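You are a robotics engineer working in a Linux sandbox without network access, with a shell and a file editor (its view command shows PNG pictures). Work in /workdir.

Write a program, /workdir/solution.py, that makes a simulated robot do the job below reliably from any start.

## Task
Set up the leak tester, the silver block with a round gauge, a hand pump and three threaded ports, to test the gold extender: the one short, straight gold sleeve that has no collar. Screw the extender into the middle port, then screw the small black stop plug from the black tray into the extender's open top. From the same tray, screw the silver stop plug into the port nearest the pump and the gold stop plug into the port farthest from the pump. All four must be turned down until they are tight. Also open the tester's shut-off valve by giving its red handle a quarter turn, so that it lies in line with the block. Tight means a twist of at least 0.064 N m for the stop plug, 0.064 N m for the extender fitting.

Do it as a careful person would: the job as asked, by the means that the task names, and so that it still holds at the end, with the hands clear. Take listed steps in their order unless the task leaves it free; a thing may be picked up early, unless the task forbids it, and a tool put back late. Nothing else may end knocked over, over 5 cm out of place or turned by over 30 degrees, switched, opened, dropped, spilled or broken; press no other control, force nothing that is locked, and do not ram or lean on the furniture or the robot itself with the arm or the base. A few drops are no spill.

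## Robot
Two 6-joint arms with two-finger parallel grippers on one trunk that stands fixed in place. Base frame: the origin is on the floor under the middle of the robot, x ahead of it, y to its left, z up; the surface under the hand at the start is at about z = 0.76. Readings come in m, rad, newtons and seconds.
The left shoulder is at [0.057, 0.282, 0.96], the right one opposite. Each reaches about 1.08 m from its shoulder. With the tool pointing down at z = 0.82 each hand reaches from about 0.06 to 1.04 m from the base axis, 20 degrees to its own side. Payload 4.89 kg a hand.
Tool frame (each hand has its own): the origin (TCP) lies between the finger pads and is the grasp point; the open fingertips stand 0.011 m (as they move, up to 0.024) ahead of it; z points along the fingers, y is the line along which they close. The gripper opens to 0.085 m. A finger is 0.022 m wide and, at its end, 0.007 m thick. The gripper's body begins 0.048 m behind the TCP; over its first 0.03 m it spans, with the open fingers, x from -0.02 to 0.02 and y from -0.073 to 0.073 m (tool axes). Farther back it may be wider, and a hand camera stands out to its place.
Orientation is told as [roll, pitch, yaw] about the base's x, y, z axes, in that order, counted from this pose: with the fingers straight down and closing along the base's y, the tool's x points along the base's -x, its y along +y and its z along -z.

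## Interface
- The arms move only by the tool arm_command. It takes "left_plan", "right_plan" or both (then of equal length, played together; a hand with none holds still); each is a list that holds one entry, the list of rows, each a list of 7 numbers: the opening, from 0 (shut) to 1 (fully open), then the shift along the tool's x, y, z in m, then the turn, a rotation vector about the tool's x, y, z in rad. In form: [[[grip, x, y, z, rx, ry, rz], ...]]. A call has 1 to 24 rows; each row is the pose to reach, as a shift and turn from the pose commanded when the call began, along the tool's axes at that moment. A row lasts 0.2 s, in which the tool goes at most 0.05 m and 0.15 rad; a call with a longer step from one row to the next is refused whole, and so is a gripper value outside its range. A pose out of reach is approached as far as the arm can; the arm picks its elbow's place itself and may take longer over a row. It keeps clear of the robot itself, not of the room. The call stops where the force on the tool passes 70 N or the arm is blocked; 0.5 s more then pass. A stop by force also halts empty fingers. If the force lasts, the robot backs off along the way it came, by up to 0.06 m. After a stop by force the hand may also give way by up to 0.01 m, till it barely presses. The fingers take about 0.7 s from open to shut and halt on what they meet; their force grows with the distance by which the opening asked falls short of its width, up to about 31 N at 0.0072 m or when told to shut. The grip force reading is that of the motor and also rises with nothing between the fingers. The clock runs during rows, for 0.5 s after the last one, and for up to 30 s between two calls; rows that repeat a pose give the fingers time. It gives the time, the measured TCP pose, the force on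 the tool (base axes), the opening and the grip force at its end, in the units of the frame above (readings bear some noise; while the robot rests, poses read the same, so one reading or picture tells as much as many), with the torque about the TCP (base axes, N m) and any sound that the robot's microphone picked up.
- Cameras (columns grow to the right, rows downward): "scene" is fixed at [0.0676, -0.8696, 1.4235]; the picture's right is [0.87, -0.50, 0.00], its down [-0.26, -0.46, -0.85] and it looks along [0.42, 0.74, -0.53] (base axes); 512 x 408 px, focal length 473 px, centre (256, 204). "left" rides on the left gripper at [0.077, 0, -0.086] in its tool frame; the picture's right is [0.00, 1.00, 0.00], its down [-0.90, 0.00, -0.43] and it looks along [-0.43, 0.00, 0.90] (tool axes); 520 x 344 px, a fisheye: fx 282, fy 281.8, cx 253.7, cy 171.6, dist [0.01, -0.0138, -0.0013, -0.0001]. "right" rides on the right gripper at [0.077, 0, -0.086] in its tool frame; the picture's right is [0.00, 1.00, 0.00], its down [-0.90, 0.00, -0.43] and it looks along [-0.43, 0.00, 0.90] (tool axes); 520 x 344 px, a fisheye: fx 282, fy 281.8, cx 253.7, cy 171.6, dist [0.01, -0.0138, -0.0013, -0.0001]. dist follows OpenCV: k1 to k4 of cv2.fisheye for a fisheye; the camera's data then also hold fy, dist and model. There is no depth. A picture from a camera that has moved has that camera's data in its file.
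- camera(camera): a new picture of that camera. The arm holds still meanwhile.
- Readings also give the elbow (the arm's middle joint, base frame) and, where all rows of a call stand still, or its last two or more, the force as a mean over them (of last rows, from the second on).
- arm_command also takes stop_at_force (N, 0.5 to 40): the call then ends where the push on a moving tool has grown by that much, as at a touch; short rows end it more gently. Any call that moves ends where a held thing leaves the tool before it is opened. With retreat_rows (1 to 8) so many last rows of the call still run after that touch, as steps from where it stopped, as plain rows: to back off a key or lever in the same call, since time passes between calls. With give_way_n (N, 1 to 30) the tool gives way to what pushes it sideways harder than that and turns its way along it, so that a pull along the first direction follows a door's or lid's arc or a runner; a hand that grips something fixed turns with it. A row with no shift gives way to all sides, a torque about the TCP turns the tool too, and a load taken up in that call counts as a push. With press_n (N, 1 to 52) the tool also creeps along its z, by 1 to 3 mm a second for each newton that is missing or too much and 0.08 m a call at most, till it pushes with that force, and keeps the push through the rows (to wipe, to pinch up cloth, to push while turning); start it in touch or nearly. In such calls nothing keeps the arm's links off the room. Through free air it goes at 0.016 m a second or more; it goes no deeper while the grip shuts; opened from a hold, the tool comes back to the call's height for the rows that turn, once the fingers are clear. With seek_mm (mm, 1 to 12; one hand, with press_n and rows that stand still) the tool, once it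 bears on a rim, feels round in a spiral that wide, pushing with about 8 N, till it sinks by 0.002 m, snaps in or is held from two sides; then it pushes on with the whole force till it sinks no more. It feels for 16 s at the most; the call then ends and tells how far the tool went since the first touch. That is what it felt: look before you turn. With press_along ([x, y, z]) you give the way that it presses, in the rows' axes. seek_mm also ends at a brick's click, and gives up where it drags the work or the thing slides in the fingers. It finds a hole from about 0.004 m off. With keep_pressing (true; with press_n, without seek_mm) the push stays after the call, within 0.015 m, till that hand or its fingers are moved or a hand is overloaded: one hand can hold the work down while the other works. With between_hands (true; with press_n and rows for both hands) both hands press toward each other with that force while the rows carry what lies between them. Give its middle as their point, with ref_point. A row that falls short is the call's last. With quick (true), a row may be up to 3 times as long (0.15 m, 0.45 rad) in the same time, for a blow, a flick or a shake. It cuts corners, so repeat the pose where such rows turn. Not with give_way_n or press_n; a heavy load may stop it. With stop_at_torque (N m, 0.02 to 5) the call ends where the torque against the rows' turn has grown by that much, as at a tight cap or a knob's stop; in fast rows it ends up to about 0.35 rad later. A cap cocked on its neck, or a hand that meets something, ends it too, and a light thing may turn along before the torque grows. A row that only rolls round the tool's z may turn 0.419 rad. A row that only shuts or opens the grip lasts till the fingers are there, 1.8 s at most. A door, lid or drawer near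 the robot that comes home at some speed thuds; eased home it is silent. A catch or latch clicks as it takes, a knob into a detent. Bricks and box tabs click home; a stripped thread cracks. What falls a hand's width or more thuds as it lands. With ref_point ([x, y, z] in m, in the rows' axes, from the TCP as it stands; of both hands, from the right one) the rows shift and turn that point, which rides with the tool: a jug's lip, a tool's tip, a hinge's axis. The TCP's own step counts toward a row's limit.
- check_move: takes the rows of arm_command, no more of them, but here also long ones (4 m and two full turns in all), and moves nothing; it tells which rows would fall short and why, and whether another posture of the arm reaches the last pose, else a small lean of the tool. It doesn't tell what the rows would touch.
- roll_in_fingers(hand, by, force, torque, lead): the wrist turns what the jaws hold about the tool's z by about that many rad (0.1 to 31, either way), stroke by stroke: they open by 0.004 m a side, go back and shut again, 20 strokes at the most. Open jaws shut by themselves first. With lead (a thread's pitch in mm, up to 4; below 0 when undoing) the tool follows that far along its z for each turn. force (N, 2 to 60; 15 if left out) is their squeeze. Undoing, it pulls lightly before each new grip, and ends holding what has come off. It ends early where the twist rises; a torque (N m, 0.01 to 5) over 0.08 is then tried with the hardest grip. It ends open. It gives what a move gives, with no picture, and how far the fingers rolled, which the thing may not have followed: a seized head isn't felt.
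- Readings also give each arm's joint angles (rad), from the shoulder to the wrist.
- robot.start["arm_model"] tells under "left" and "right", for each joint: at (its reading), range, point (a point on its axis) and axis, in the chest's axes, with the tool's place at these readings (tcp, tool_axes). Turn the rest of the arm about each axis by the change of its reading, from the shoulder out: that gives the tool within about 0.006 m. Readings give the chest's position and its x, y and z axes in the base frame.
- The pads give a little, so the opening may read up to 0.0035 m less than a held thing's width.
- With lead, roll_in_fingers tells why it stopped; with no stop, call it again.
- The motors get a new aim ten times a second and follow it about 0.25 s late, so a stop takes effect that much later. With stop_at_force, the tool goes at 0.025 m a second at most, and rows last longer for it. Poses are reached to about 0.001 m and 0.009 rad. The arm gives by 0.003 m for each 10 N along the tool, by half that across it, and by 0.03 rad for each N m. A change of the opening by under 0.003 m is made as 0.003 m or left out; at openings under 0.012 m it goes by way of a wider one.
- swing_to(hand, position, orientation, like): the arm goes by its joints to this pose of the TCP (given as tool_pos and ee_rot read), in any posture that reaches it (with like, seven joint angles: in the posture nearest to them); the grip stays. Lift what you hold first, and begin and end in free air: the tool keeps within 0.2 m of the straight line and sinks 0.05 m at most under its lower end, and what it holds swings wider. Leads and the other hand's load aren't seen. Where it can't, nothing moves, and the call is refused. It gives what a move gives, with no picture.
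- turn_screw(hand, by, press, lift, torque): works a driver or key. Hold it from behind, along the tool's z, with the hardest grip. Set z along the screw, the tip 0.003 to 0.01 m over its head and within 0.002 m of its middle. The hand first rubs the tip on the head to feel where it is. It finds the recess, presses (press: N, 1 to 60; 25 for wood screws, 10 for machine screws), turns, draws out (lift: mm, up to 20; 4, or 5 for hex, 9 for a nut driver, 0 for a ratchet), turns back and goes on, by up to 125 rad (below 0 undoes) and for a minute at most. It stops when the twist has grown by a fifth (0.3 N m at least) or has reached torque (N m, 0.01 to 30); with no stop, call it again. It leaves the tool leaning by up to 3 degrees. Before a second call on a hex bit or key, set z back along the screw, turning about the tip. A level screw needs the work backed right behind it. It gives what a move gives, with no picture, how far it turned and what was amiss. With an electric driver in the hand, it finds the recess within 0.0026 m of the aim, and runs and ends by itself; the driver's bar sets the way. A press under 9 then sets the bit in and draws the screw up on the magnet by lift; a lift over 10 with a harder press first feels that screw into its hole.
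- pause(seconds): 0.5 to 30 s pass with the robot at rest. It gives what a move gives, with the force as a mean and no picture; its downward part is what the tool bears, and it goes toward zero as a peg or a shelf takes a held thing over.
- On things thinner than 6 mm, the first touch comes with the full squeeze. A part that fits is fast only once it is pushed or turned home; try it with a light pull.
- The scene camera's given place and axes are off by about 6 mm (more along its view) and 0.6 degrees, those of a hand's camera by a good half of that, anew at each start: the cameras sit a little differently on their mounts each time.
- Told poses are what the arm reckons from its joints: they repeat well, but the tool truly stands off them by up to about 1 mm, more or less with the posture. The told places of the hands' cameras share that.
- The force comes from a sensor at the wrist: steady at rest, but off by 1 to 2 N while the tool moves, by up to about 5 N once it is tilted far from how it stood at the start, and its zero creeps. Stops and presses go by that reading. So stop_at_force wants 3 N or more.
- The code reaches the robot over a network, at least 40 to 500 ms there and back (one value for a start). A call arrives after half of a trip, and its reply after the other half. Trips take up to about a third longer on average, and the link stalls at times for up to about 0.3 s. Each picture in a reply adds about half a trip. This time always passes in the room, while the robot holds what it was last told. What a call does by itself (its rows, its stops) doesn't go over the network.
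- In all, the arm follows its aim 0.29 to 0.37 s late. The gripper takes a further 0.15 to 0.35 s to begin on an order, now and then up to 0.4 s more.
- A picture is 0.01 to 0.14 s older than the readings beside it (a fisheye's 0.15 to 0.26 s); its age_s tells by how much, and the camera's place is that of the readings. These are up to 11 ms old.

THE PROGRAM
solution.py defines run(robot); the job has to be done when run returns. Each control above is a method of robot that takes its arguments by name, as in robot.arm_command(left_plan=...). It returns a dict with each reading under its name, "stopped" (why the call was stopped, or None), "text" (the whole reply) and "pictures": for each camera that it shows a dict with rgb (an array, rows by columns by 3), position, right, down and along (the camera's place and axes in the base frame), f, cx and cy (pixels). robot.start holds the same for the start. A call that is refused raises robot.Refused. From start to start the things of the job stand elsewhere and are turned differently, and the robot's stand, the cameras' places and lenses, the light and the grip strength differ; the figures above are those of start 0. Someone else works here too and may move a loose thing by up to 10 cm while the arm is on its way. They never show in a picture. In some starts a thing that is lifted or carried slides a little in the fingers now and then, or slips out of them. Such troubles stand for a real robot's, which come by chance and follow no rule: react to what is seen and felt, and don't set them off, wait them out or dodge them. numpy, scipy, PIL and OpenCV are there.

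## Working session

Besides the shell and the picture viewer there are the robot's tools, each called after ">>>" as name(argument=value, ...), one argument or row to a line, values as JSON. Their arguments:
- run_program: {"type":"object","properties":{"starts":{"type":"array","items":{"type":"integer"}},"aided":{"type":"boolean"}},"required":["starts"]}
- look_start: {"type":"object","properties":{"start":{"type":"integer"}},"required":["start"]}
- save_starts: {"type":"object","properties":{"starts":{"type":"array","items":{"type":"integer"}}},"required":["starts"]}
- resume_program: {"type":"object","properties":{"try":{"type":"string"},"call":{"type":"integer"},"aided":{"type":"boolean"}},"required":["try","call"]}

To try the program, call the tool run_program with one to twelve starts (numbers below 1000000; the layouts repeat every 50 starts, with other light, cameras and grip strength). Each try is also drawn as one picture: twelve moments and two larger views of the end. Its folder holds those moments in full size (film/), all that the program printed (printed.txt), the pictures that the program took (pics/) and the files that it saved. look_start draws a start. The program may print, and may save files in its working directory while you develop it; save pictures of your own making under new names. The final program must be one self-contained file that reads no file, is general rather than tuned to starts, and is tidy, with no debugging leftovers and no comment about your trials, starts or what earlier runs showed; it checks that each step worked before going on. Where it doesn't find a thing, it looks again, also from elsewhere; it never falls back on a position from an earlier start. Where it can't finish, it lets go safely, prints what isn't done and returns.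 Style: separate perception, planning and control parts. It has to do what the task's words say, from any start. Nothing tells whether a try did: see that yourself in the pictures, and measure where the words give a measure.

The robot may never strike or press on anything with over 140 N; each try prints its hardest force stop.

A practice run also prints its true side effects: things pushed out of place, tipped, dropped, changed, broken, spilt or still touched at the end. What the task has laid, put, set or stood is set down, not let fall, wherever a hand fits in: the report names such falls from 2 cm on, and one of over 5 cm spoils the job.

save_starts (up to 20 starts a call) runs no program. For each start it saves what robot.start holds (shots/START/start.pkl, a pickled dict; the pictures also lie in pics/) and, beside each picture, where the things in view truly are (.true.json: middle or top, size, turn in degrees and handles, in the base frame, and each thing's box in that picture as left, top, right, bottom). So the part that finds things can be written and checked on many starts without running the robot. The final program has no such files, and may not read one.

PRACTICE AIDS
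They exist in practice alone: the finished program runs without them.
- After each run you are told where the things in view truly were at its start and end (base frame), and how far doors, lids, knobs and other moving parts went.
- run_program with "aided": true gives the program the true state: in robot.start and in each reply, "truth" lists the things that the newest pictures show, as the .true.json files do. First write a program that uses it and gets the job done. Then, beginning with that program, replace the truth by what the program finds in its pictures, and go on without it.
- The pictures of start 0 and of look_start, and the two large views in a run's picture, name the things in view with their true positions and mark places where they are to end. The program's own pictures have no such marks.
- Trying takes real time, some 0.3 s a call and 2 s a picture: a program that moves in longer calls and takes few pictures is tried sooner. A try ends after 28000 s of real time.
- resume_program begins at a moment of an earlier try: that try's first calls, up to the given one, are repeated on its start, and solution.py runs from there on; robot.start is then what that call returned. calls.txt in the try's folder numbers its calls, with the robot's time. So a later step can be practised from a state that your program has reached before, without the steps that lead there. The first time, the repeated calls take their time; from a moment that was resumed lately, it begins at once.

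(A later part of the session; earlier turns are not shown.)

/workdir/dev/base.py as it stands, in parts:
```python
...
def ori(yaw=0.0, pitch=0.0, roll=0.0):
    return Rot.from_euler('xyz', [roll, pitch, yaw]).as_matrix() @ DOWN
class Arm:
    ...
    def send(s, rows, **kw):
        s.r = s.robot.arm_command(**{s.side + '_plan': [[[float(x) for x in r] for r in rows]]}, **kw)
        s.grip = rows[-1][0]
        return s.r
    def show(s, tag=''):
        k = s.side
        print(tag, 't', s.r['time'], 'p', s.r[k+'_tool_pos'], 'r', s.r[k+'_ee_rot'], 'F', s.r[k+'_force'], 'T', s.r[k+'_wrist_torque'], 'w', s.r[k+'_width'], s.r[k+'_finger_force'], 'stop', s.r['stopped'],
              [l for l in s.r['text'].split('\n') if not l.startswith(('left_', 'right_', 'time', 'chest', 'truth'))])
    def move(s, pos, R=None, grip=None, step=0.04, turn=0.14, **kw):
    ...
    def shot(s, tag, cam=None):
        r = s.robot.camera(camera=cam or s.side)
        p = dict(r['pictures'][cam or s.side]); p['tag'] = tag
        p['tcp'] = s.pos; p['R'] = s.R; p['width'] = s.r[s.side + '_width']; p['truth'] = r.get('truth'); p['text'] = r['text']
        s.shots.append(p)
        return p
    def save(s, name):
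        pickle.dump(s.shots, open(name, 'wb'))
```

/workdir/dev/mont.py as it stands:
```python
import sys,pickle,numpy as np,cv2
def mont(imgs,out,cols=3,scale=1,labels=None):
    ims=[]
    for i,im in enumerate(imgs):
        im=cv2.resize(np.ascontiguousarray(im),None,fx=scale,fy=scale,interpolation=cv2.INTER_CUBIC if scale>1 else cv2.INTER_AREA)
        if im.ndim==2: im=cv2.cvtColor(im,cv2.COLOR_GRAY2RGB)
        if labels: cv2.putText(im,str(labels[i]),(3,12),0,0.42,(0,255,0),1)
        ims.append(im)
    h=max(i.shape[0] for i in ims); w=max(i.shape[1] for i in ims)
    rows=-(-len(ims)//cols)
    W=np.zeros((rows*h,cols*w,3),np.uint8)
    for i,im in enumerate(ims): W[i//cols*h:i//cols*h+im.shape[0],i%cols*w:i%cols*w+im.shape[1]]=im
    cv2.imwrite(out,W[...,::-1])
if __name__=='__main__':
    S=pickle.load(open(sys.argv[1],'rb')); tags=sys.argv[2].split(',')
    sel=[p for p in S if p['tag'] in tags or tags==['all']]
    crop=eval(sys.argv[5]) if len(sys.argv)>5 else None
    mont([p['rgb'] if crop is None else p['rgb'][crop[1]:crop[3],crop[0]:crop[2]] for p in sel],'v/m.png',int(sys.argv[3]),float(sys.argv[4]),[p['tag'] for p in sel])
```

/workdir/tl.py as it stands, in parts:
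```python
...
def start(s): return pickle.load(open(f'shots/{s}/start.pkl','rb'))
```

View /workdir/v/m.png

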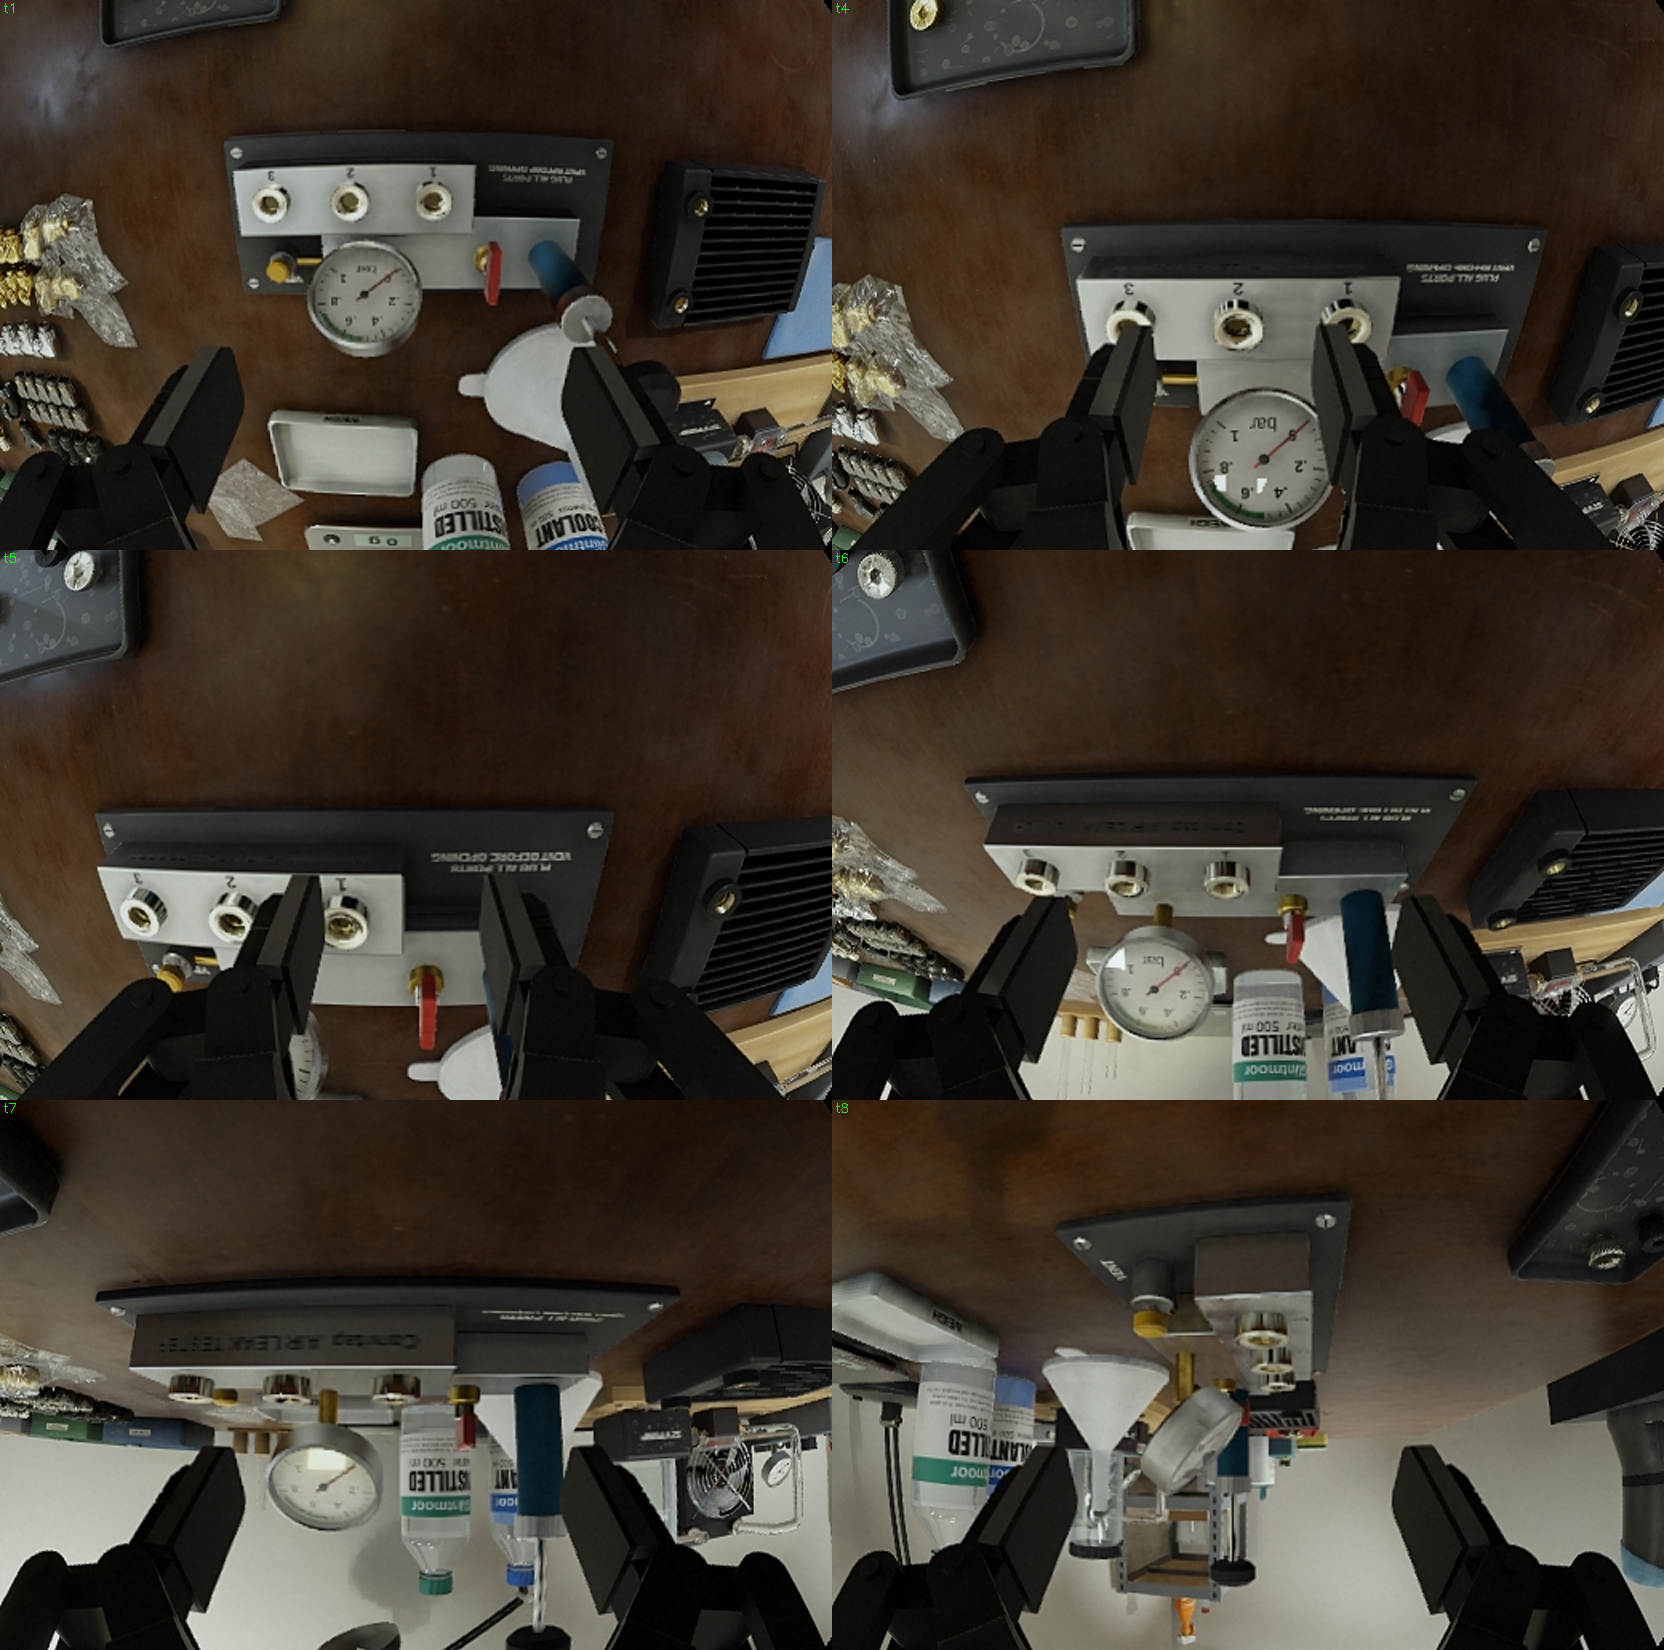

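```bash
cd /workdir && python3 dev/mont.py runs/003_start1/shots.pkl y1,y2,y3,y4,y5,y6 2 2.2 "(80,90,440,330)"
```

```text
(no output)
```

View /workdir/v/m.png

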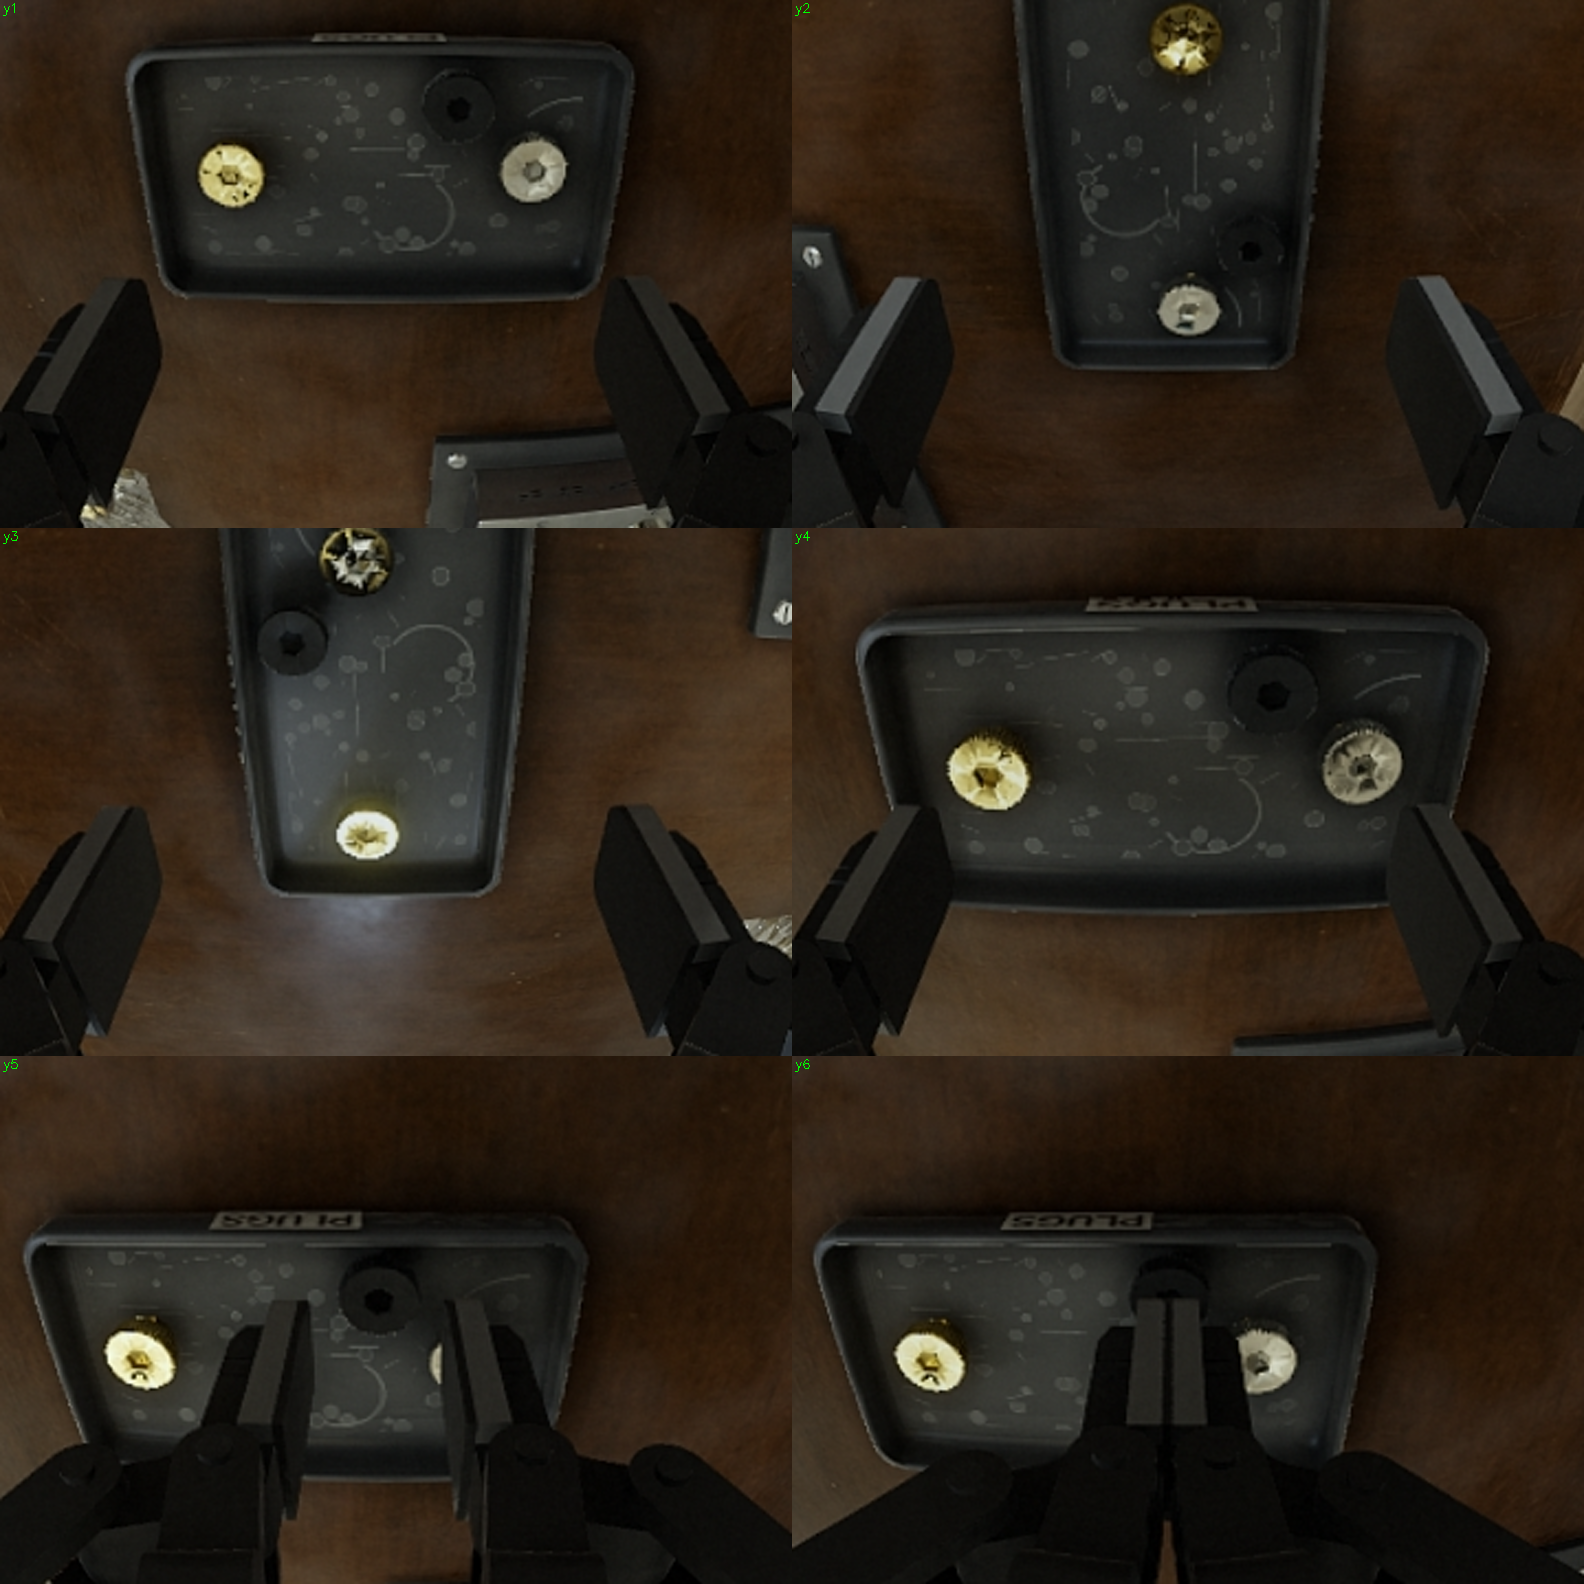

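```bash
cd /workdir && cat > dev/cam.py <<'EOF'
import numpy as np, cv2, pickle
from scipy.spatial.transform import Rotation as Rot
class View:
    def __init__(s,p,fix=np.zeros(6)):
        s.p=p; s.rgb=p['rgb']
        A=np.stack([p['right'],p['down'],p['along']],1)
        u,_,vt=np.linalg.svd(A); A=u@vt
        s.A=A@Rot.from_rotvec(fix[3:6]).as_matrix(); s.o=np.array(p['position'])+A@fix[:3]
        s.f=np.array([p['f'],p.get('fy',p['f'])]); s.c=np.array([p['cx'],p['cy']]); s.k=p.get('dist'); s.fish=p.get('model')=='fisheye'
    def project(s,X):
        c=(np.asarray(X)-s.o)@s.A
        if not s.fish: return c[...,:2]/c[...,2:]*s.f+s.c
        r=np.hypot(c[...,0],c[...,1])+1e-12; t=np.arctan2(r,c[...,2]); t2=t*t; k=s.k
        td=t*(1+t2*(k[0]+t2*(k[1]+t2*(k[2]+t2*k[3]))))
        return c[...,:2]*(td/r)[...,None]*s.f+s.c
    def ray(s,uv):
        m=(np.asarray(uv,float)-s.c)/s.f
        if not s.fish:
            d=np.concatenate([m,np.ones_like(m[...,:1])],-1); d/=np.linalg.norm(d,axis=-1,keepdims=True); return d@s.A.T
        td=np.linalg.norm(m,axis=-1)+1e-12; t=td.copy(); k=s.k
        for _ in range(8):
            t2=t*t; t=td/(1+t2*(k[0]+t2*(k[1]+t2*(k[2]+t2*k[3]))))
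        return np.concatenate([m*(np.sin(t)/td)[...,None],np.cos(t)[...,None]],-1)@s.A.T
    def plane(s,uv,z):
        d=s.ray(uv); return s.o+d*((z-s.o[2])/d[...,2])[...,None]
    def top(s,centre,z,half,res):
        hx,hy=(half,half) if np.isscalar(half) else half
        gx=np.arange(-round(hx/res),round(hx/res)+1)*res; gy=np.arange(-round(hy/res),round(hy/res)+1)*res
        X=np.stack(np.broadcast_arrays(centre[0]+gx[:,None],centre[1]+gy[None,:],z),-1)
        return cv2.remap(s.rgb,s.project(X).astype(np.float32),None,cv2.INTER_CUBIC)
def tri(os,ds):
    M=np.zeros((3,3));b=np.zeros(3)
    for o,d in zip(os,ds):
        P=np.eye(3)-np.outer(d,d); M+=P; b+=P@o
    return np.linalg.solve(M,b)
EOF
cat > dev/cal1.py <<'EOF'
from cam import *
from scipy.optimize import least_squares
import itertools
S=[p for p in pickle.load(open('runs/003_start1/shots.pkl','rb')) if p['tag']!='sc']
for p in S:
    v=View(p); print(p['tag'],(p['R'].T@(v.o-p['tcp'])).round(4),Rot.from_matrix(p['R'].T@v.A).as_rotvec().round(4),p['age_s'])
print({k:p[k] for k in ['f','fy','cx','cy','dist']})
sift=cv2.SIFT_create(contrastThreshold=0.01)
F={}
for p in S:
    g=cv2.cvtColor(p['rgb'],cv2.COLOR_RGB2GRAY); g=(255*(g/255.)**0.6).astype(np.uint8)
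    k,d=sift.detectAndCompute(g,None); F[p['tag']]=(np.array([q.pt for q in k])-0.25,d,p)
def epi(va,vb,a,b):
    ra,rb=va.ray(a),vb.ray(b); t=vb.o-va.o; t/=np.linalg.norm(t)
    na=np.cross(t,ra); nb=np.cross(t,rb)
    return (na*rb).sum(1)/np.sqrt((na**2).sum(1)+(nb**2).sum(1))*282
def cal(tags):
    M=[]
    for a,b in itertools.combinations(tags,2):
        m=cv2.BFMatcher().knnMatch(F[a][1],F[b][1],k=2); m=[x[0] for x in m if x[0].distance<0.75*x[1].distance]
        A=F[a][0][[x.queryIdx for x in m]];B=F[b][0][[x.trainIdx for x in m]]
        va,vb=View(F[a][2]),View(F[b][2])
        if np.linalg.norm(va.o-vb.o)<0.02: continue
        ok=(abs(epi(va,vb,A,B))<10)&(np.linalg.norm(A-B,axis=1)>3)
        if ok.sum()>8: M.append((a,b,A[ok],B[ok]))
    def res(x):
        V={t:View(F[t][2],x) for t in tags}
        return np.concatenate([epi(V[a],V[b],A,B) for a,b,A,B in M]+[x[:3]/0.004*0.3,x[3:]/0.006*0.3])
    x=np.zeros(6)
    for fs in (3,1,0.3): x=least_squares(res,x,loss='cauchy',f_scale=fs,x_scale=0.001).x
    r=res(x); p=F[tags[0]][2]
    print(tags,len(r),np.median(abs(r)).round(3),(x*1000).round(2),'tool',(p['R'].T@View(p).A@x[:3]*1000).round(2))
    return x
x=cal(list(F)); np.save('dev/fix1.npy',x)
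cal(['t1','t2','t3']);cal(['over','t1','t2','t3','t4']);cal(['y0','y1','y2','y3']);cal(['t1','t2','t3','t6','t7'])
EOF
PYTHONPATH=dev python3 dev/cal1.py
```

```text
Traceback (most recent call last):
  File "/workdir/dev/cal1.py", line 1, in <module>
    from cam import *
  File "/workdir/dev/cam.py", line 1, in <module>
    import numpy as np, cv2, pickle
ModuleNotFoundError: No module named 'cv2'
```

```bash
cd /workdir && echo $PYTHONPATH; python3 dev/cal1.py
```

```text
over [ 0.0765  0.0013 -0.0859] [-0.3458 -0.3507  1.5402] 0.206
t1 [ 0.0772  0.0002 -0.0856] [-0.3489 -0.3523  1.5403] 0.23
t2 [ 0.0764 -0.0002 -0.0859] [-0.3486 -0.3473  1.5396] 0.205
t3 [ 0.0772  0.     -0.0855] [-0.3506 -0.35    1.5409] 0.23
t3b [ 0.0766  0.0003 -0.086 ] [-0.3466 -0.35    1.5414] 0.212
t4 [ 0.0766  0.0003 -0.0847] [-0.3488 -0.3504  1.5405] 0.231
t5 [ 0.0766  0.0006 -0.0857] [-0.3479 -0.347   1.5412] 0.217
t6 [ 0.0768  0.     -0.0851] [-0.3488 -0.3479  1.5402] 0.225
t7 [ 0.0772  0.0001 -0.0858] [-0.3494 -0.3487  1.5408] 0.206
t7b [ 0.0769  0.     -0.0861] [-0.3454 -0.3452  1.5431] 0.222
t8 [ 0.0768 -0.     -0.0855] [-0.3497 -0.3447  1.5425] 0.211
y0 [ 0.0764 -0.0002 -0.0855] [-0.3486 -0.3475  1.54  ] 0.23
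y1 [ 0.0766  0.0005 -0.0855] [-0.3485 -0.351   1.5406] 0.207
y2 [ 0.0768 -0.0002 -0.086 ] [-0.3487 -0.3463  1.5414] 0.232
y3 [ 0.0771  0.0002 -0.0857] [-0.3508 -0.349   1.5396] 0.221
y4 [ 0.0765  0.0003 -0.0862] [-0.347  -0.3499  1.5421] 0.226
y5 [ 0.0765  0.0003 -0.0859] [-0.3472 -0.3493  1.5409] 0.224
y6 [ 0.0766  0.0005 -0.0857] [-0.3478 -0.3496  1.5406] 0.216
{'f': 282.0, 'fy': 281.8, 'cx': 253.7, 'cy': 171.6, 'dist': array([ 0.01  , -0.0138, -0.0013, -0.0001])}
['over', 't1', 't2', 't3', 't3b', 't4', 't5', 't6', 't7', 't7b', 't8', 'y0', 'y1', 'y2', 'y3', 'y4', 'y5', 'y6'] 2248 0.357 [ 1.49  1.87 10.11  0.5  -2.23  4.76] tool [-6.03  1.47  8.33]
['t1', 't2', 't3'] 170 0.334 [ 1.27 -1.51 -0.51  3.33 -0.4   0.18] tool [1.58 1.27 0.2 ]
['over', 't1', 't2', 't3', 't4'] 525 0.351 [ 1.6   6.7   0.21  1.   -2.54  4.79] tool [-6.14  1.62 -2.68]
['y0', 'y1', 'y2', 'y3'] 202 0.298 [ 0.57  0.41 13.97  0.52  2.82  0.43] tool [-6.37  0.58 12.44]
['t1', 't2', 't3', 't6', 't7'] 294 0.301 [ 1.57  2.18  9.33  3.14 -2.65  5.04] tool [-6.    1.56  7.48]
```

```bash
cd /workdir && cat > dev/e2.py <<'EOF'
def run(robot):
    T = {t['name']: t for t in robot.start['truth']}
    P = np.array(T['second test port']['centre']); P[2] = 0
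    E = np.array(T['extender fitting']['centre']); E[2] = 0
    b = Arm(robot, 'right'); b.move([0.45, -0.6, 1.1])
    a = Arm(robot, 'left'); a.r = b.r
    def rest(n=1, tag=''):
        for i in range(n):
            a.r = robot.pause(seconds=0.5); a.show('   rest' + tag)
    a.move(P + [-0.05, 0, 1.05], ori()); a.show(); rest(4)
    p = a.shot('over')
    for name, off, yaw, pitch, g in [
        ('t1', [0, 0.0, 0.96], 0, 0, 1), ('t2', [0, 0.0, 0.96], 1.57, 0, 1), ('t3', [0, 0.0, 0.96], -1.57, 0, 1),
        ('t3b', [-0.03, 0.0, 0.96], 0, 0, 1),
        ('t4', [-0.02, 0.0, 0.89], 0, 0, 1), ('t5', [-0.04, 0.07, 0.86], 0, 0, 1),
        ('t6', [-0.08, 0.05, 0.86], 0, -0.5, 1), ('t7', [-0.08, 0.05, 0.84], 0, -0.9, 1),
        ('t7b', [-0.08, -0.1, 0.90], 0.8, -0.9, 1),
        ('t8', [0.02, -0.11, 0.85], 1.57, -0.9, 1),
        ('y0', [-0.145, -0.105, 0.92], 0, 0, 1),
        ('y1', [-0.145, -0.105, 0.84], 0, 0, 1), ('y2', [-0.145, -0.105, 0.84], 1.57, 0, 1), ('y3', [-0.145, -0.105, 0.84], -1.57, 0, 1),
        ('y4', [-0.145, -0.105, 0.805], 0, 0, 1), ('y5', [-0.17, -0.105, 0.82], 0, -0.7, 1),
        ('e0', E - P + [0, 0, 0.90], 0, 0, 1), ('e1', E - P + [0, 0, 0.83], 0, 0, 1), ('e2', E - P + [-0.03, 0, 0.81], 0, -0.7, 1),
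        ]:
        a.move(P + off, ori(yaw, pitch), g); a.show(name); rest(2)
        a.shot(name)
    for w in (0.0, 0.016, 0.026, 0.085):
        a.move(P + [-0.06, -0.2, 0.795], ori(), w / 0.085); rest(1)
        a.shot('w%d' % (w * 1000))
        a.move(a.pos - [0, 0, 0.03], step=0.0013, stop_at_force=4); a.show('touch %.3f' % w); rest(1)
        a.send([[a.grip, 0, 0, -0.01, 0, 0, 0]]); rest(1, 'up10')
    a.move(a.pos + [0, 0, 0.2])
    a.save('shots.pkl')
EOF
sed -i "s/if not l.startswith(('left_', 'right_', 'time', 'chest', 'truth'))/if not l.startswith(('left_', 'right_', 'time', 'chest', 'truth')) and 'joints allow' not in l/" dev/base.py
cat dev/base.py dev/e2.py > solution.py
```

```text
(no output)
```

>>> run_program(
  starts=[1],
  aided=true,
)

```text
start 1: the program ran to its end; ended at 177 s after 112 calls; force stops 0; side effects: none; picture: runs/004_start1/film.png
truly, at the start (base frame, m): second test port middle [0.545, 0.155, 0.796], turned -90.0 degrees; extender fitting middle [0.523, -0.272, 0.77], turned 70.0 degrees; first test port middle [0.545, 0.201, 0.796], turned -90.0 degrees; third test port middle [0.545, 0.109, 0.796], turned -90.0 degrees; shut-off valve middle [0.583, 0.235, 0.809], turned to 90.0 degrees (shut 0.0, open 90.0); air pump plunger middle [0.583, 0.273, 0.92], slid to -0.0 (shut 0.0, open 0.05); elbow fitting swivel middle [0.566, -0.154, 0.769], turned to -0.0 degrees (shut 0.0, open 360.0); elbow fitting swivel middle [0.566, -0.174, 0.769], turned to -0.0 degrees (shut 0.0, open 360.0); elbow fitting middle [0.581, -0.156, 0.769], turned -90.0 degrees; elbow fitting middle [0.581, -0.175, 0.769], turned -90.0 degrees; elbow fitting swivel middle [0.568, -0.194, 0.769], turned to -0.0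 degrees (shut 0.0, open 360.0); poly bag middle [0.569, -0.118, 0.77], turned -90.0 degrees; elbow fitting middle [0.583, -0.195, 0.769], turned -88.0 degrees; elbow fitting swivel middle [0.604, -0.152, 0.769], turned to -0.0 degrees (shut 0.0, open 360.0); elbow fitting swivel middle [0.604, -0.171, 0.769], turned to 0.0 degrees (shut 0.0, open 360.0); elbow fitting middle [0.619, -0.152, 0.77], turned -45.0 degrees
truly, at the end (base frame, m): second test port middle [0.545, 0.155, 0.796], turned -90.0 degrees; extender fitting middle [0.523, -0.272, 0.77], turned 70.0 degrees; first test port middle [0.545, 0.201, 0.796], turned -90.0 degrees; third test port middle [0.545, 0.109, 0.796], turned -90.0 degrees; shut-off valve middle [0.583, 0.235, 0.809], turned to 90.0 degrees (shut 0.0, open 90.0); poly bag middle [0.58, -0.068, 0.769], turned -90.0 degrees; stop plug middle [0.397, 0.011, 0.769], turned -37.0 degrees; poly bag middle [0.569, -0.118, 0.77], turned -90.0 degrees; poly bag middle [0.633, -0.073, 0.772], turned -90.0 degrees; plug tray middle [0.4, 0.05, 0.767], turned -90.0 degrees; elbow fitting swivel middle [0.566, -0.154, 0.769], turned to -0.0 degrees (shut 0.0, open 360.0); elbow fitting middle [0.581, -0.156, 0.769], turned -90.0 degrees; poly bag middle [0.619, -0.114, 0.772], turned -91.0 degrees; elbow fitting swivel middle [0.566, -0.174, 0.769], turned to -0.0 degrees (shut 0.0, open 360.0); stop plug middle [0.379, 0.07, 0.769], turned -72.0 degrees; vent button middle [0.59, 0.107, 0.792], slid to -0.0 (shut 0.0, open 0.003)
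truly, parts that move: shut-off valve turns from 0 (shut) to 90 (open) degrees: 90 at the start, 90 to 90 on the way, 90 at the end; air pump plunger slides from 0 (shut) to 50 (open) mm: -0 at the start, -0 to -0 on the way, -0 at the end; elbow fitting swivel turns from 0 (shut) to 360 (open) degrees: -0 at the start, -0 to -0 on the way, -0 at the end; elbow fitting swivel turns from 0 (shut) to 360 (open) degrees: -0 at the start, -0 to -0 on the way, -0 at the end; elbow fitting swivel turns from 0 (shut) to 360 (open) degrees: -0 at the start, -0 to -0 on the way, -0 at the end; elbow fitting swivel turns from 0 (shut) to 360 (open) degrees: -0 at the start, -0 to -0 on the way, -0 at the end; elbow fitting swivel turns from 0 (shut) to 360 (open) degrees: 0 at the start, 0 to 0 on the way, 0 at the end; vent button slides from 0 (shut) to 3 (open) mm: -0 at the start, -0 to -0 on the way, -0 at the end
1, -0.01] w 0.0159 0.0 stop None []
touch 0.016 t 145.5 p [0.4855, -0.0454, 0.7836] r [0.003, -0.002, -0.003] F [-0.1, 0.3, 0.3] T [-0.01, 0.02, -0.01] w 0.0159 0.0 stop stopped in row 13 (left hand): the force on the tool changed by as much as was asked; the commanded pose now lies on the row's line, as far along as the tool got ["stopped in row 13 (left hand): the force on the tool changed by as much as was asked; the commanded pose now lies on the row's line, as far along as the tool got"]
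   rest t 146.9 p [0.4855, -0.0454, 0.7837] r [0.003, -0.002, -0.003] F [0.2, 0.2, -0.2] T [0.0, 0.04, 0.0] w 0.0159 0.1 stop None []
   restup10 t 149.6 p [0.4854, -0.0451, 0.7938] r [0.003, -0.002, -0.003] F [0.3, 0.2, -0.7] T [-0.02, 0.03, -0.02] w 0.0159 0.0 stop None []
   rest t 152.9 p [0.4846, -0.0451, 0.7946] r [-0.005, 0.004, 0.002] F [0.4, 0.2, -0.5] T [-0.01, 0.06, -0.01] w 0.026 0.1 stop None []
touch 0.026 t 157.0 p [0.485, -0.0447, 0.7835] r [-0.005, 0.004, 0.002] F [0.2, 0.1, 0.4] T [0.02, 0.05, 0.03] w 0.026 0.7 stop stopped in row 13 (left hand): the force on the tool changed by as much as was asked; the commanded pose now lies on the row's line, as far along as the tool got ["stopped in row 13 (left hand): the force on the tool changed by as much as was asked; the commanded pose now lies on the row's line, as far along as the tool got"]
   rest t 158.4 p [0.485, -0.0448, 0.7835] r [-0.005, 0.004, 0.002] F [0.3, 0.1, 0.0] T [0.0, 0.05, 0.02] w 0.026 0.2 stop None []
   restup10 t 161.0 p [0.485, -0.0446, 0.7935] r [-0.005, 0.004, 0.002] F [0.7, -0.5, -0.2] T [0.07, 0.1, -0.02] w 0.026 0.0 stop None []
   rest t 164.3 p [0.485, -0.0449, 0.7948] r [0.001, 0.004, 0.002] F [0.4, 0.2, -0.3] T [-0.02, 0.07, -0.02] w 0.0848 0.1 stop None []
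touch 0.085 t 170.3 p [0.4853, -0.0451, 0.7703] r [0.001, 0.004, 0.002] F [0.6, -0.3, 1.0] T [-0.01, 0.08, 0.01] w 0.0853 0.0 stop stopped in row 23 (left hand): the force on the tool changed by as much as was asked; the commanded pose now lies on the row's line, as far along as the tool got ["stopped in row 23 (left hand): the force on the tool changed by as much as was asked; the commanded pose now lies on the row's line, as far along as the tool got"]
   rest t 171.8 p [0.4853, -0.0451, 0.7703] r [0.001, 0.004, 0.002] F [0.4, -0.1, 0.6] T [-0.03, 0.06, 0.01] w 0.0853 0.3 stop None []
   restup10 t 174.4 p [0.4852, -0.0451, 0.7802] r [0.001, 0.004, 0.002] F [0.6, 0.1, -0.3] T [0.0, 0.09, 0.0] w 0.0848 0.0 stop None []
```

```bash
cd /workdir && head -17 runs/004_start1/printed.txt | cut -c1-130; grep "touch 0.000" runs/004_start1/printed.txt | cut -c1-130; sed -i 's/003_start1/004_start1/' dev/cal1.py; python3 dev/cal1.py | tail -16
```

```text
 t 5.5 p [0.495, 0.1551, 1.0501] r [0.004, 0.002, 0.0] F [-0.1, 0.0, -0.1] T [-0.02, -0.01, -0.01] w 0.0853 0.1 stop None []
   rest t 6.9 p [0.495, 0.1554, 1.0502] r [0.0, 0.002, 0.0] F [-0.2, 0.1, -0.1] T [-0.02, -0.02, -0.02] w 0.0853 0.0 stop None []
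   rest t 8.3 p [0.4951, 0.1553, 1.0502] r [0.0, 0.002, 0.0] F [-0.1, 0.1, -0.3] T [-0.02, 0.0, -0.02] w 0.0853 0.0 stop None []
   rest t 9.7 p [0.4951, 0.1554, 1.0502] r [0.0, 0.002, 0.0] F [0.0, 0.1, 0.0] T [-0.02, 0.01, -0.01] w 0.0853 0.0 stop None []
   rest t 11.0 p [0.4951, 0.1554, 1.0502] r [0.0, 0.002, 0.0] F [0.2, 0.2, -0.4] T [-0.02, 0.03, -0.01] w 0.0853 0.2 stop None []
t1 t 13.4 p [0.545, 0.1547, 0.9594] r [0.0, 0.002, 0.0] F [0.4, 0.4, -0.2] T [-0.06, 0.04, 0.02] w 0.0853 0.2 stop None []
   rest t 14.8 p [0.5451, 0.1548, 0.9594] r [0.002, -0.003, 0.0] F [0.0, 0.4, -0.5] T [-0.05, 0.0, 0.01] w 0.0853 0.0 stop None []
   rest t 16.2 p [0.5451, 0.1548, 0.9594] r [0.002, -0.003, 0.0] F [-0.1, 0.3, -0.6] T [-0.04, -0.01, 0.01] w 0.0853 0.1 stop None
t2 t 20.2 p [0.5453, 0.1548, 0.9599] r [-0.002, 0.005, 1.569] F [0.2, 0.1, -0.3] T [0.0, 0.02, 0.01] w 0.0853 0.1 stop None []
   rest t 21.6 p [0.5453, 0.1548, 0.9598] r [-0.002, 0.003, 1.569] F [0.2, 0.1, -0.3] T [-0.01, 0.02, 0.01] w 0.0853 0.0 stop None
   rest t 22.9 p [0.5453, 0.1547, 0.9598] r [-0.002, 0.003, 1.569] F [0.1, 0.1, -0.4] T [-0.01, 0.01, 0.0] w 0.0853 0.0 stop None 
t3 t 29.2 p [0.5449, 0.1554, 0.9603] r [-0.007, -0.002, -1.566] F [0.3, 0.4, -0.4] T [-0.03, 0.04, 0.01] w 0.0853 0.1 stop None []
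   rest t 30.6 p [0.5449, 0.1554, 0.9603] r [-0.007, -0.002, -1.566] F [0.1, 0.4, -0.5] T [-0.03, 0.01, 0.01] w 0.0853 0.1 stop No
   rest t 31.9 p [0.5449, 0.1554, 0.9603] r [-0.007, -0.002, -1.566] F [0.2, 0.2, -0.2] T [-0.01, 0.04, 0.01] w 0.0853 0.1 stop No
t3b t 35.9 p [0.5152, 0.1547, 0.9601] r [0.005, -0.002, -0.002] F [0.3, 0.0, -0.8] T [0.01, 0.05, -0.02] w 0.0853 0.0 stop None []
   rest t 37.3 p [0.5152, 0.1548, 0.9601] r [0.005, -0.002, 0.0] F [0.4, 0.6, -0.6] T [-0.06, 0.06, -0.02] w 0.0853 0.1 stop None 
   rest t 38.7 p [0.5152, 0.1548, 0.9601] r [0.005, -0.002, 0.0] F [0.3, 0.3, -0.8] T [-0.02, 0.05, -0.02] w 0.0853 0.0 stop None 
touch 0.000 t 134.3 p [0.4854, -0.0445, 0.7834] r [0.003, -0.002, -0.003] F [0.5, 0.1, 0.0] T [-0.01, 0.07, 0.01] w 0.0 26.7 stop 
y3 [ 0.077   0.0003 -0.0854] [-0.3502 -0.3515  1.5404] 0.22
y4 [ 0.0765 -0.0001 -0.0854] [-0.3471 -0.3484  1.5412] 0.234
y5 [ 0.0773  0.0001 -0.0856] [-0.3512 -0.3474  1.5395] 0.226
e0 [ 0.0763  0.0006 -0.0854] [-0.3468 -0.3471  1.5408] 0.219
e1 [ 0.0767  0.0001 -0.0859] [-0.3463 -0.3473  1.5408] 0.205
e2 [ 0.077   0.0002 -0.0855] [-0.3484 -0.3482  1.5409] 0.204
w0 [ 0.0767  0.0003 -0.0858] [-0.3475 -0.3486  1.541 ] 0.219
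w16 [ 0.0767  0.0001 -0.0858] [-0.3475 -0.3487  1.5411] 0.22
w26 [ 0.0762  0.0003 -0.0856] [-0.347  -0.3496  1.5403] 0.216
w85 [ 0.0768  0.0002 -0.0857] [-0.3483 -0.349   1.5406] 0.222
{'f': 282.0, 'fy': 281.8, 'cx': 253.7, 'cy': 171.6, 'dist': array([ 0.01  , -0.0138, -0.0013, -0.0001])}
['over', 't1', 't2', 't3', 't3b', 't4', 't5', 't6', 't7', 't7b', 't8', 'y0', 'y1', 'y2', 'y3', 'y4', 'y5', 'e0', 'e1', 'e2', 'w0', 'w16', 'w26', 'w85'] 2858 0.42 [ 1.45  1.63 10.09 -0.54 -1.45  3.77] tool [-5.81  1.45  8.41]
['t1', 't2', 't3'] 204 0.298 [ 1.32  0.07 -0.23  2.21  0.22 -0.78] tool [ 0.04  1.32 -0.23]
['over', 't1', 't2', 't3', 't4'] 694 0.358 [ 1.13  6.52  0.46 -0.13  0.44 -0.99] tool [-6.08  1.14 -2.38]
['y0', 'y1', 'y2', 'y3'] 171 0.342 [ 0.92  5.03  1.36 -3.89  1.43  1.75] tool [-5.13  0.93 -0.93]
['t1', 't2', 't3', 't6', 't7'] 345 0.236 [ 1.68  2.42  9.26  2.19 -2.58  5.3 ] tool [-6.16  1.66  7.33]
```

```bash
cd /workdir && cat > dev/chk.py <<'EOF'
from cam import *
from base import ori
S=pickle.load(open('runs/004_start1/shots.pkl','rb'))
P=np.array([0.545,0.155,0]);E=np.array([0.523,-0.272,0])
L=[('t1', [0, 0.0, 0.96], 0, 0, 1), ('t2', [0, 0.0, 0.96], 1.57, 0, 1), ('t3', [0, 0.0, 0.96], -1.57, 0, 1),
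        ('t3b', [-0.03, 0.0, 0.96], 0, 0, 1),
        ('t4', [-0.02, 0.0, 0.89], 0, 0, 1), ('t5', [-0.04, 0.07, 0.86], 0, 0, 1),
        ('t6', [-0.08, 0.05, 0.86], 0, -0.5, 1), ('t7', [-0.08, 0.05, 0.84], 0, -0.9, 1),
        ('t7b', [-0.08, -0.1, 0.90], 0.8, -0.9, 1),
        ('t8', [0.02, -0.11, 0.85], 1.57, -0.9, 1),
        ('y0', [-0.145, -0.105, 0.92], 0, 0, 1),
        ('y1', [-0.145, -0.105, 0.84], 0, 0, 1), ('y2', [-0.145, -0.105, 0.84], 1.57, 0, 1), ('y3', [-0.145, -0.105, 0.84], -1.57, 0, 1),
        ('y4', [-0.145, -0.105, 0.805], 0, 0, 1), ('y5', [-0.17, -0.105, 0.82], 0, -0.7, 1),
        ('e0', E - P + [0, 0, 0.90], 0, 0, 1), ('e1', E - P + [0, 0, 0.83], 0, 0, 1), ('e2', E - P + [-0.03, 0, 0.81], 0, -0.7, 1)]
cp=P+[-0.05,0,1.05]; cR=ori()
for i,(n,off,yaw,pitch,g) in enumerate(L):
    q=S[i]; d=q['R'].T@(P+off-q['tcp']); W=q['R'].T@ori(yaw,pitch)
    cp=cp+cR@d; cR=cR@W
    p=S[i+1]; v=View(p)
    print(n,'cam in cmd',(cR.T@(v.o-cp)*1e3).round(1),(Rot.from_matrix(cR.T@v.A).as_rotvec()*1e3).round(1),' read-cmd',((p['tcp']-cp)*1e3).round(1),(Rot.from_matrix(cR.T@p['R']).as_rotvec()*1e3).round(1))
EOF
python3 dev/chk.py
```

```text
t1 cam in cmd [ 76.6   0.6 -85.4] [-348.8 -349.1 1541.1]  read-cmd [ 0.   0.2 -0.5] [-2. -1. -0.]
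t2 cam in cmd [ 76.5  -0.2 -85.4] [-345.4 -347.9 1542.5]  read-cmd [ 0.3 -0.1 -0.7] [3. 1. 1.]
t3 cam in cmd [ 77.7   0.1 -85.1] [-349.7 -353.6 1535.7]  read-cmd [ 0.2  0.3 -0.4] [ 4. -3. -3.]
t3b cam in cmd [ 76.1  -0.2 -85.8] [-347.1 -346.4 1539.1]  read-cmd [ 0.4  0.  -0.2] [-2.  2. -3.]
t4 cam in cmd [ 76.7   0.3 -85.9] [-345.7 -349.8 1538.4]  read-cmd [-0. -0.  0.] [ 1. -0. -1.]
t5 cam in cmd [ 76.8  -0.2 -85.9] [-350.2 -349.5 1541.7]  read-cmd [-0.2 -0.2  0.2] [-1. -2.  1.]
t6 cam in cmd [ 77.    0.9 -86. ] [-344.9 -346.6 1542.4]  read-cmd [-0.2  0.3 -0.5] [1.6 2.  1.3]
t7 cam in cmd [ 76.8   0.4 -85.8] [-344.1 -346.5 1544.2]  read-cmd [ 0.1 -0.1 -0.3] [2.9 3.  3.7]
t7b cam in cmd [ 76.8   0.3 -85.9] [-343.7 -348.5 1544.4]  read-cmd [ 0.1 -0.3 -0. ] [2.4 2.3 3.3]
t8 cam in cmd [ 77.   -0.  -85.8] [-348.  -348.6 1542.6]  read-cmd [-0.1  0.   0.1] [ 1.9 -2.1  0.6]
y0 cam in cmd [ 76.5   0.5 -85.7] [-347.5 -351.6 1543.2]  read-cmd [0.1 0.1 0.1] [ 1.9 -2.7  3.9]
y1 cam in cmd [ 76.9   0.  -85.8] [-346.2 -350.7 1536.3]  read-cmd [-0.2 -0.3 -0.1] [ 1.9 -0.7 -3.1]
y2 cam in cmd [ 76.5  -0.1 -85.7] [-347.4 -345.9 1544.6]  read-cmd [-0.1 -0.  -0.2] [-1.2  1.9  2.9]
y3 cam in cmd [ 77.1   0.3 -85.4] [-347.6 -350.8 1540.2]  read-cmd [-0.   0.3 -0.2] [ 1.2  2.1 -0.1]
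y4 cam in cmd [ 76.3   0.3 -85.4] [-347.1 -346.9 1546.6]  read-cmd [ 0.1  0.2 -0.1] [-2.1  1.3  4.8]
y5 cam in cmd [ 77.1  -0.3 -85.6] [-352.4 -345.7 1538.8]  read-cmd [ 0.1 -0.2  0.1] [-1.6  0.2 -1.1]
e0 cam in cmd [ 76.6   0.5 -85.9] [-346.1 -346.  1542.2]  read-cmd [-0.4 -0.1  0.3] [-0.6  1.2  1.1]
e1 cam in cmd [ 76.6   0.  -85.7] [-344.4 -346.  1545.3]  read-cmd [-0.1 -0.3 -0.4] [-0.6  2.2  4.1]
e2 cam in cmd [ 76.7  -0.7 -85.8] [-349.9 -347.6 1537.7]  read-cmd [ 0.  -0.6  0.5] [-0.6 -0.8 -3.3]
```

```bash
cd /workdir && cat > dev/cal2.py <<'EOF'
from cam import *
from scipy.optimize import least_squares
import itertools
S=[p for p in pickle.load(open('runs/004_start1/shots.pkl','rb')) if p['tag']!='sc']
sift=cv2.SIFT_create(contrastThreshold=0.01,enable_precise_upscale=True)
F={}
for p in S:
    g=cv2.cvtColor(p['rgb'],cv2.COLOR_RGB2GRAY); g=(255*(g/255.)**0.6).astype(np.uint8)
    k,d=sift.detectAndCompute(g,None); F[p['tag']]=(np.array([q.pt for q in k]),d,p)
def epi(va,vb,a,b):
    ra,rb=va.ray(a),vb.ray(b); t=vb.o-va.o; t/=np.linalg.norm(t)
    na=np.cross(t,ra); nb=np.cross(t,rb)
    return (na*rb).sum(1)/np.sqrt((na**2).sum(1)+(nb**2).sum(1))*282
tags=list(F)
x0=np.array([1.45,1.63,10.09,-0.54,-1.45,3.77])/1e3
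M=[]
for a,b in itertools.combinations(tags,2):
    m=cv2.BFMatcher().knnMatch(F[a][1],F[b][1],k=2); m=[x[0] for x in m if x[0].distance<0.75*x[1].distance]
    A=F[a][0][[x.queryIdx for x in m]];B=F[b][0][[x.trainIdx for x in m]]
    va,vb=View(F[a][2],x0),View(F[b][2],x0)
    if np.linalg.norm(va.o-vb.o)<0.02: continue
    ok=(abs(epi(va,vb,A,B))<3)&(np.linalg.norm(A-B,axis=1)>3)
    if ok.sum()>8: M.append((a,b,A[ok],B[ok]))
tm=np.mean([p['R'].T@(View(p).o-p['tcp']) for p in S],0); Rm=Rot.from_matrix([p['R'].T@View(p).A for p in S]).mean().as_matrix()
def viatcp(p):
    q=dict(p); A=p['R']@Rm; q['position']=p['tcp']+p['R']@tm; q['right'],q['down'],q['along']=A.T; return q
def solve(name,conv,nint,free):
    def res(x):
        V={}
        for i,t in enumerate(tags):
            v=View(conv(F[t][2]),x[:6]+(x[6+nint+6*i:12+nint+6*i] if free else 0))
            if nint: v.f=v.f*(1+x[6]); v.c=v.c+x[7:9]*282
            V[t]=v
        return np.concatenate([epi(V[a],V[b],A,B) for a,b,A,B in M]+[x[6+nint:]/np.tile([.002]*3+[.01]*3,len(tags))*0.1 if free else []])
    x=np.concatenate([x0,np.zeros(nint+6*len(tags)*free)])
    for fs in (1,0.3): x=least_squares(res,x,loss='soft_l1' if fs==1 else 'cauchy',f_scale=fs,x_scale=0.001,max_nfev=15).x
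    r=res(x); print(name,len(r),np.median(abs(r)).round(3),(x[:6+nint]*1000).round(2))
    if free:
        for i,t in enumerate(tags): print(t,sum(len(m[2]) for m in M if t in m[:2]),(x[6+nint+6*i:12+nint+6*i]*1000).round(1))
solve('cam',lambda p:p,0,0); solve('tcp',viatcp,0,0); solve('cam+int',lambda p:p,3,0); solve('free',lambda p:p,3,1)
EOF
time python3 dev/cal2.py
```

```text
cam 2071 0.336 [ 1.5   1.69 10.07 -0.41 -1.8   4.4 ]
tcp 2071 0.315 [ 1.22  1.78  9.8  -0.89 -1.    3.79]
cam+int 2071 0.333 [ 1.52  1.37 10.01  3.15 -3.95  4.48  0.18 -2.06 -4.39]
free 2215 0.23 [ 0.57  2.79  8.76  1.22 -4.7  -1.08  1.35 -4.44 -0.54]
over 495 [ 0.9 -0.   0.5  1.3 -2.8 -1.1]
t1 609 [-0.2 -0.9  0.8  0.4 -0.9 -1.5]
t2 283 [ 1.2 -0.8  1.   2.3  0.  -0.1]
t3 199 [ 0.1  0.4  1.8  0.2  1.6 -1.6]
t3b 629 [ 0.  -1.2  0.7 -1.1 -0.5 -1.1]
t4 371 [-0.7 -0.7  0.6  0.4  0.1 -0.6]
t5 211 [-0.8 -1.6  0.2 -1.1 -0.4 -0.5]
t6 182 [-2.1 -0.1  0.3 -0.7  3.6  1.1]
t7 80 [-1.4 -0.4  0.2 -3.5  2.2 -1.3]
t7b 118 [-0.9  0.9  0.9  1.2  5.1  1.9]
t8 22 [-2.   0.2  6.6  1.9 -0.8 -4.9]
y0 265 [-0.   1.3  0.9  1.6 -0.8  1.3]
y1 148 [ 1.1  1.5 -0.2  3.5 -9.8 -0.5]
y2 131 [ 0.3 -1.9 -0.2 -6.3 -1.9  0.9]
y3 81 [ 1.9  1.4  0.3  1.4 -2.6 -1.6]
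y4 91 [-0.3  1.  -0.5 -0.1 -0.6  2.7]
y5 10 [  5.4  -5.1  -7.7  -4.8 -21.    6.9]
e0 78 [ -1.6   4.8 -15.2  -2.6   3.3  -0. ]
e1 69 [ 0.5 -0.4 -0.2  3.  -6.6 -3.5]
e2 0 [ 0.  0.  0. -0. -0.  0.]
w0 0 [-0.  0.  0. -0.  0. -0.]
w16 21 [-2.1  1.5  1.8  3.9 23.5 -0.8]
w26 9 [ 1.1 -0.1  0.5  1.1 -0.1  3.1]
w85 40 [ 0.5  1.1  0.1 -0.4  6.4 -3.2]
real	1m3.593s
user	1m9.235s
sys	0m0.394s
```

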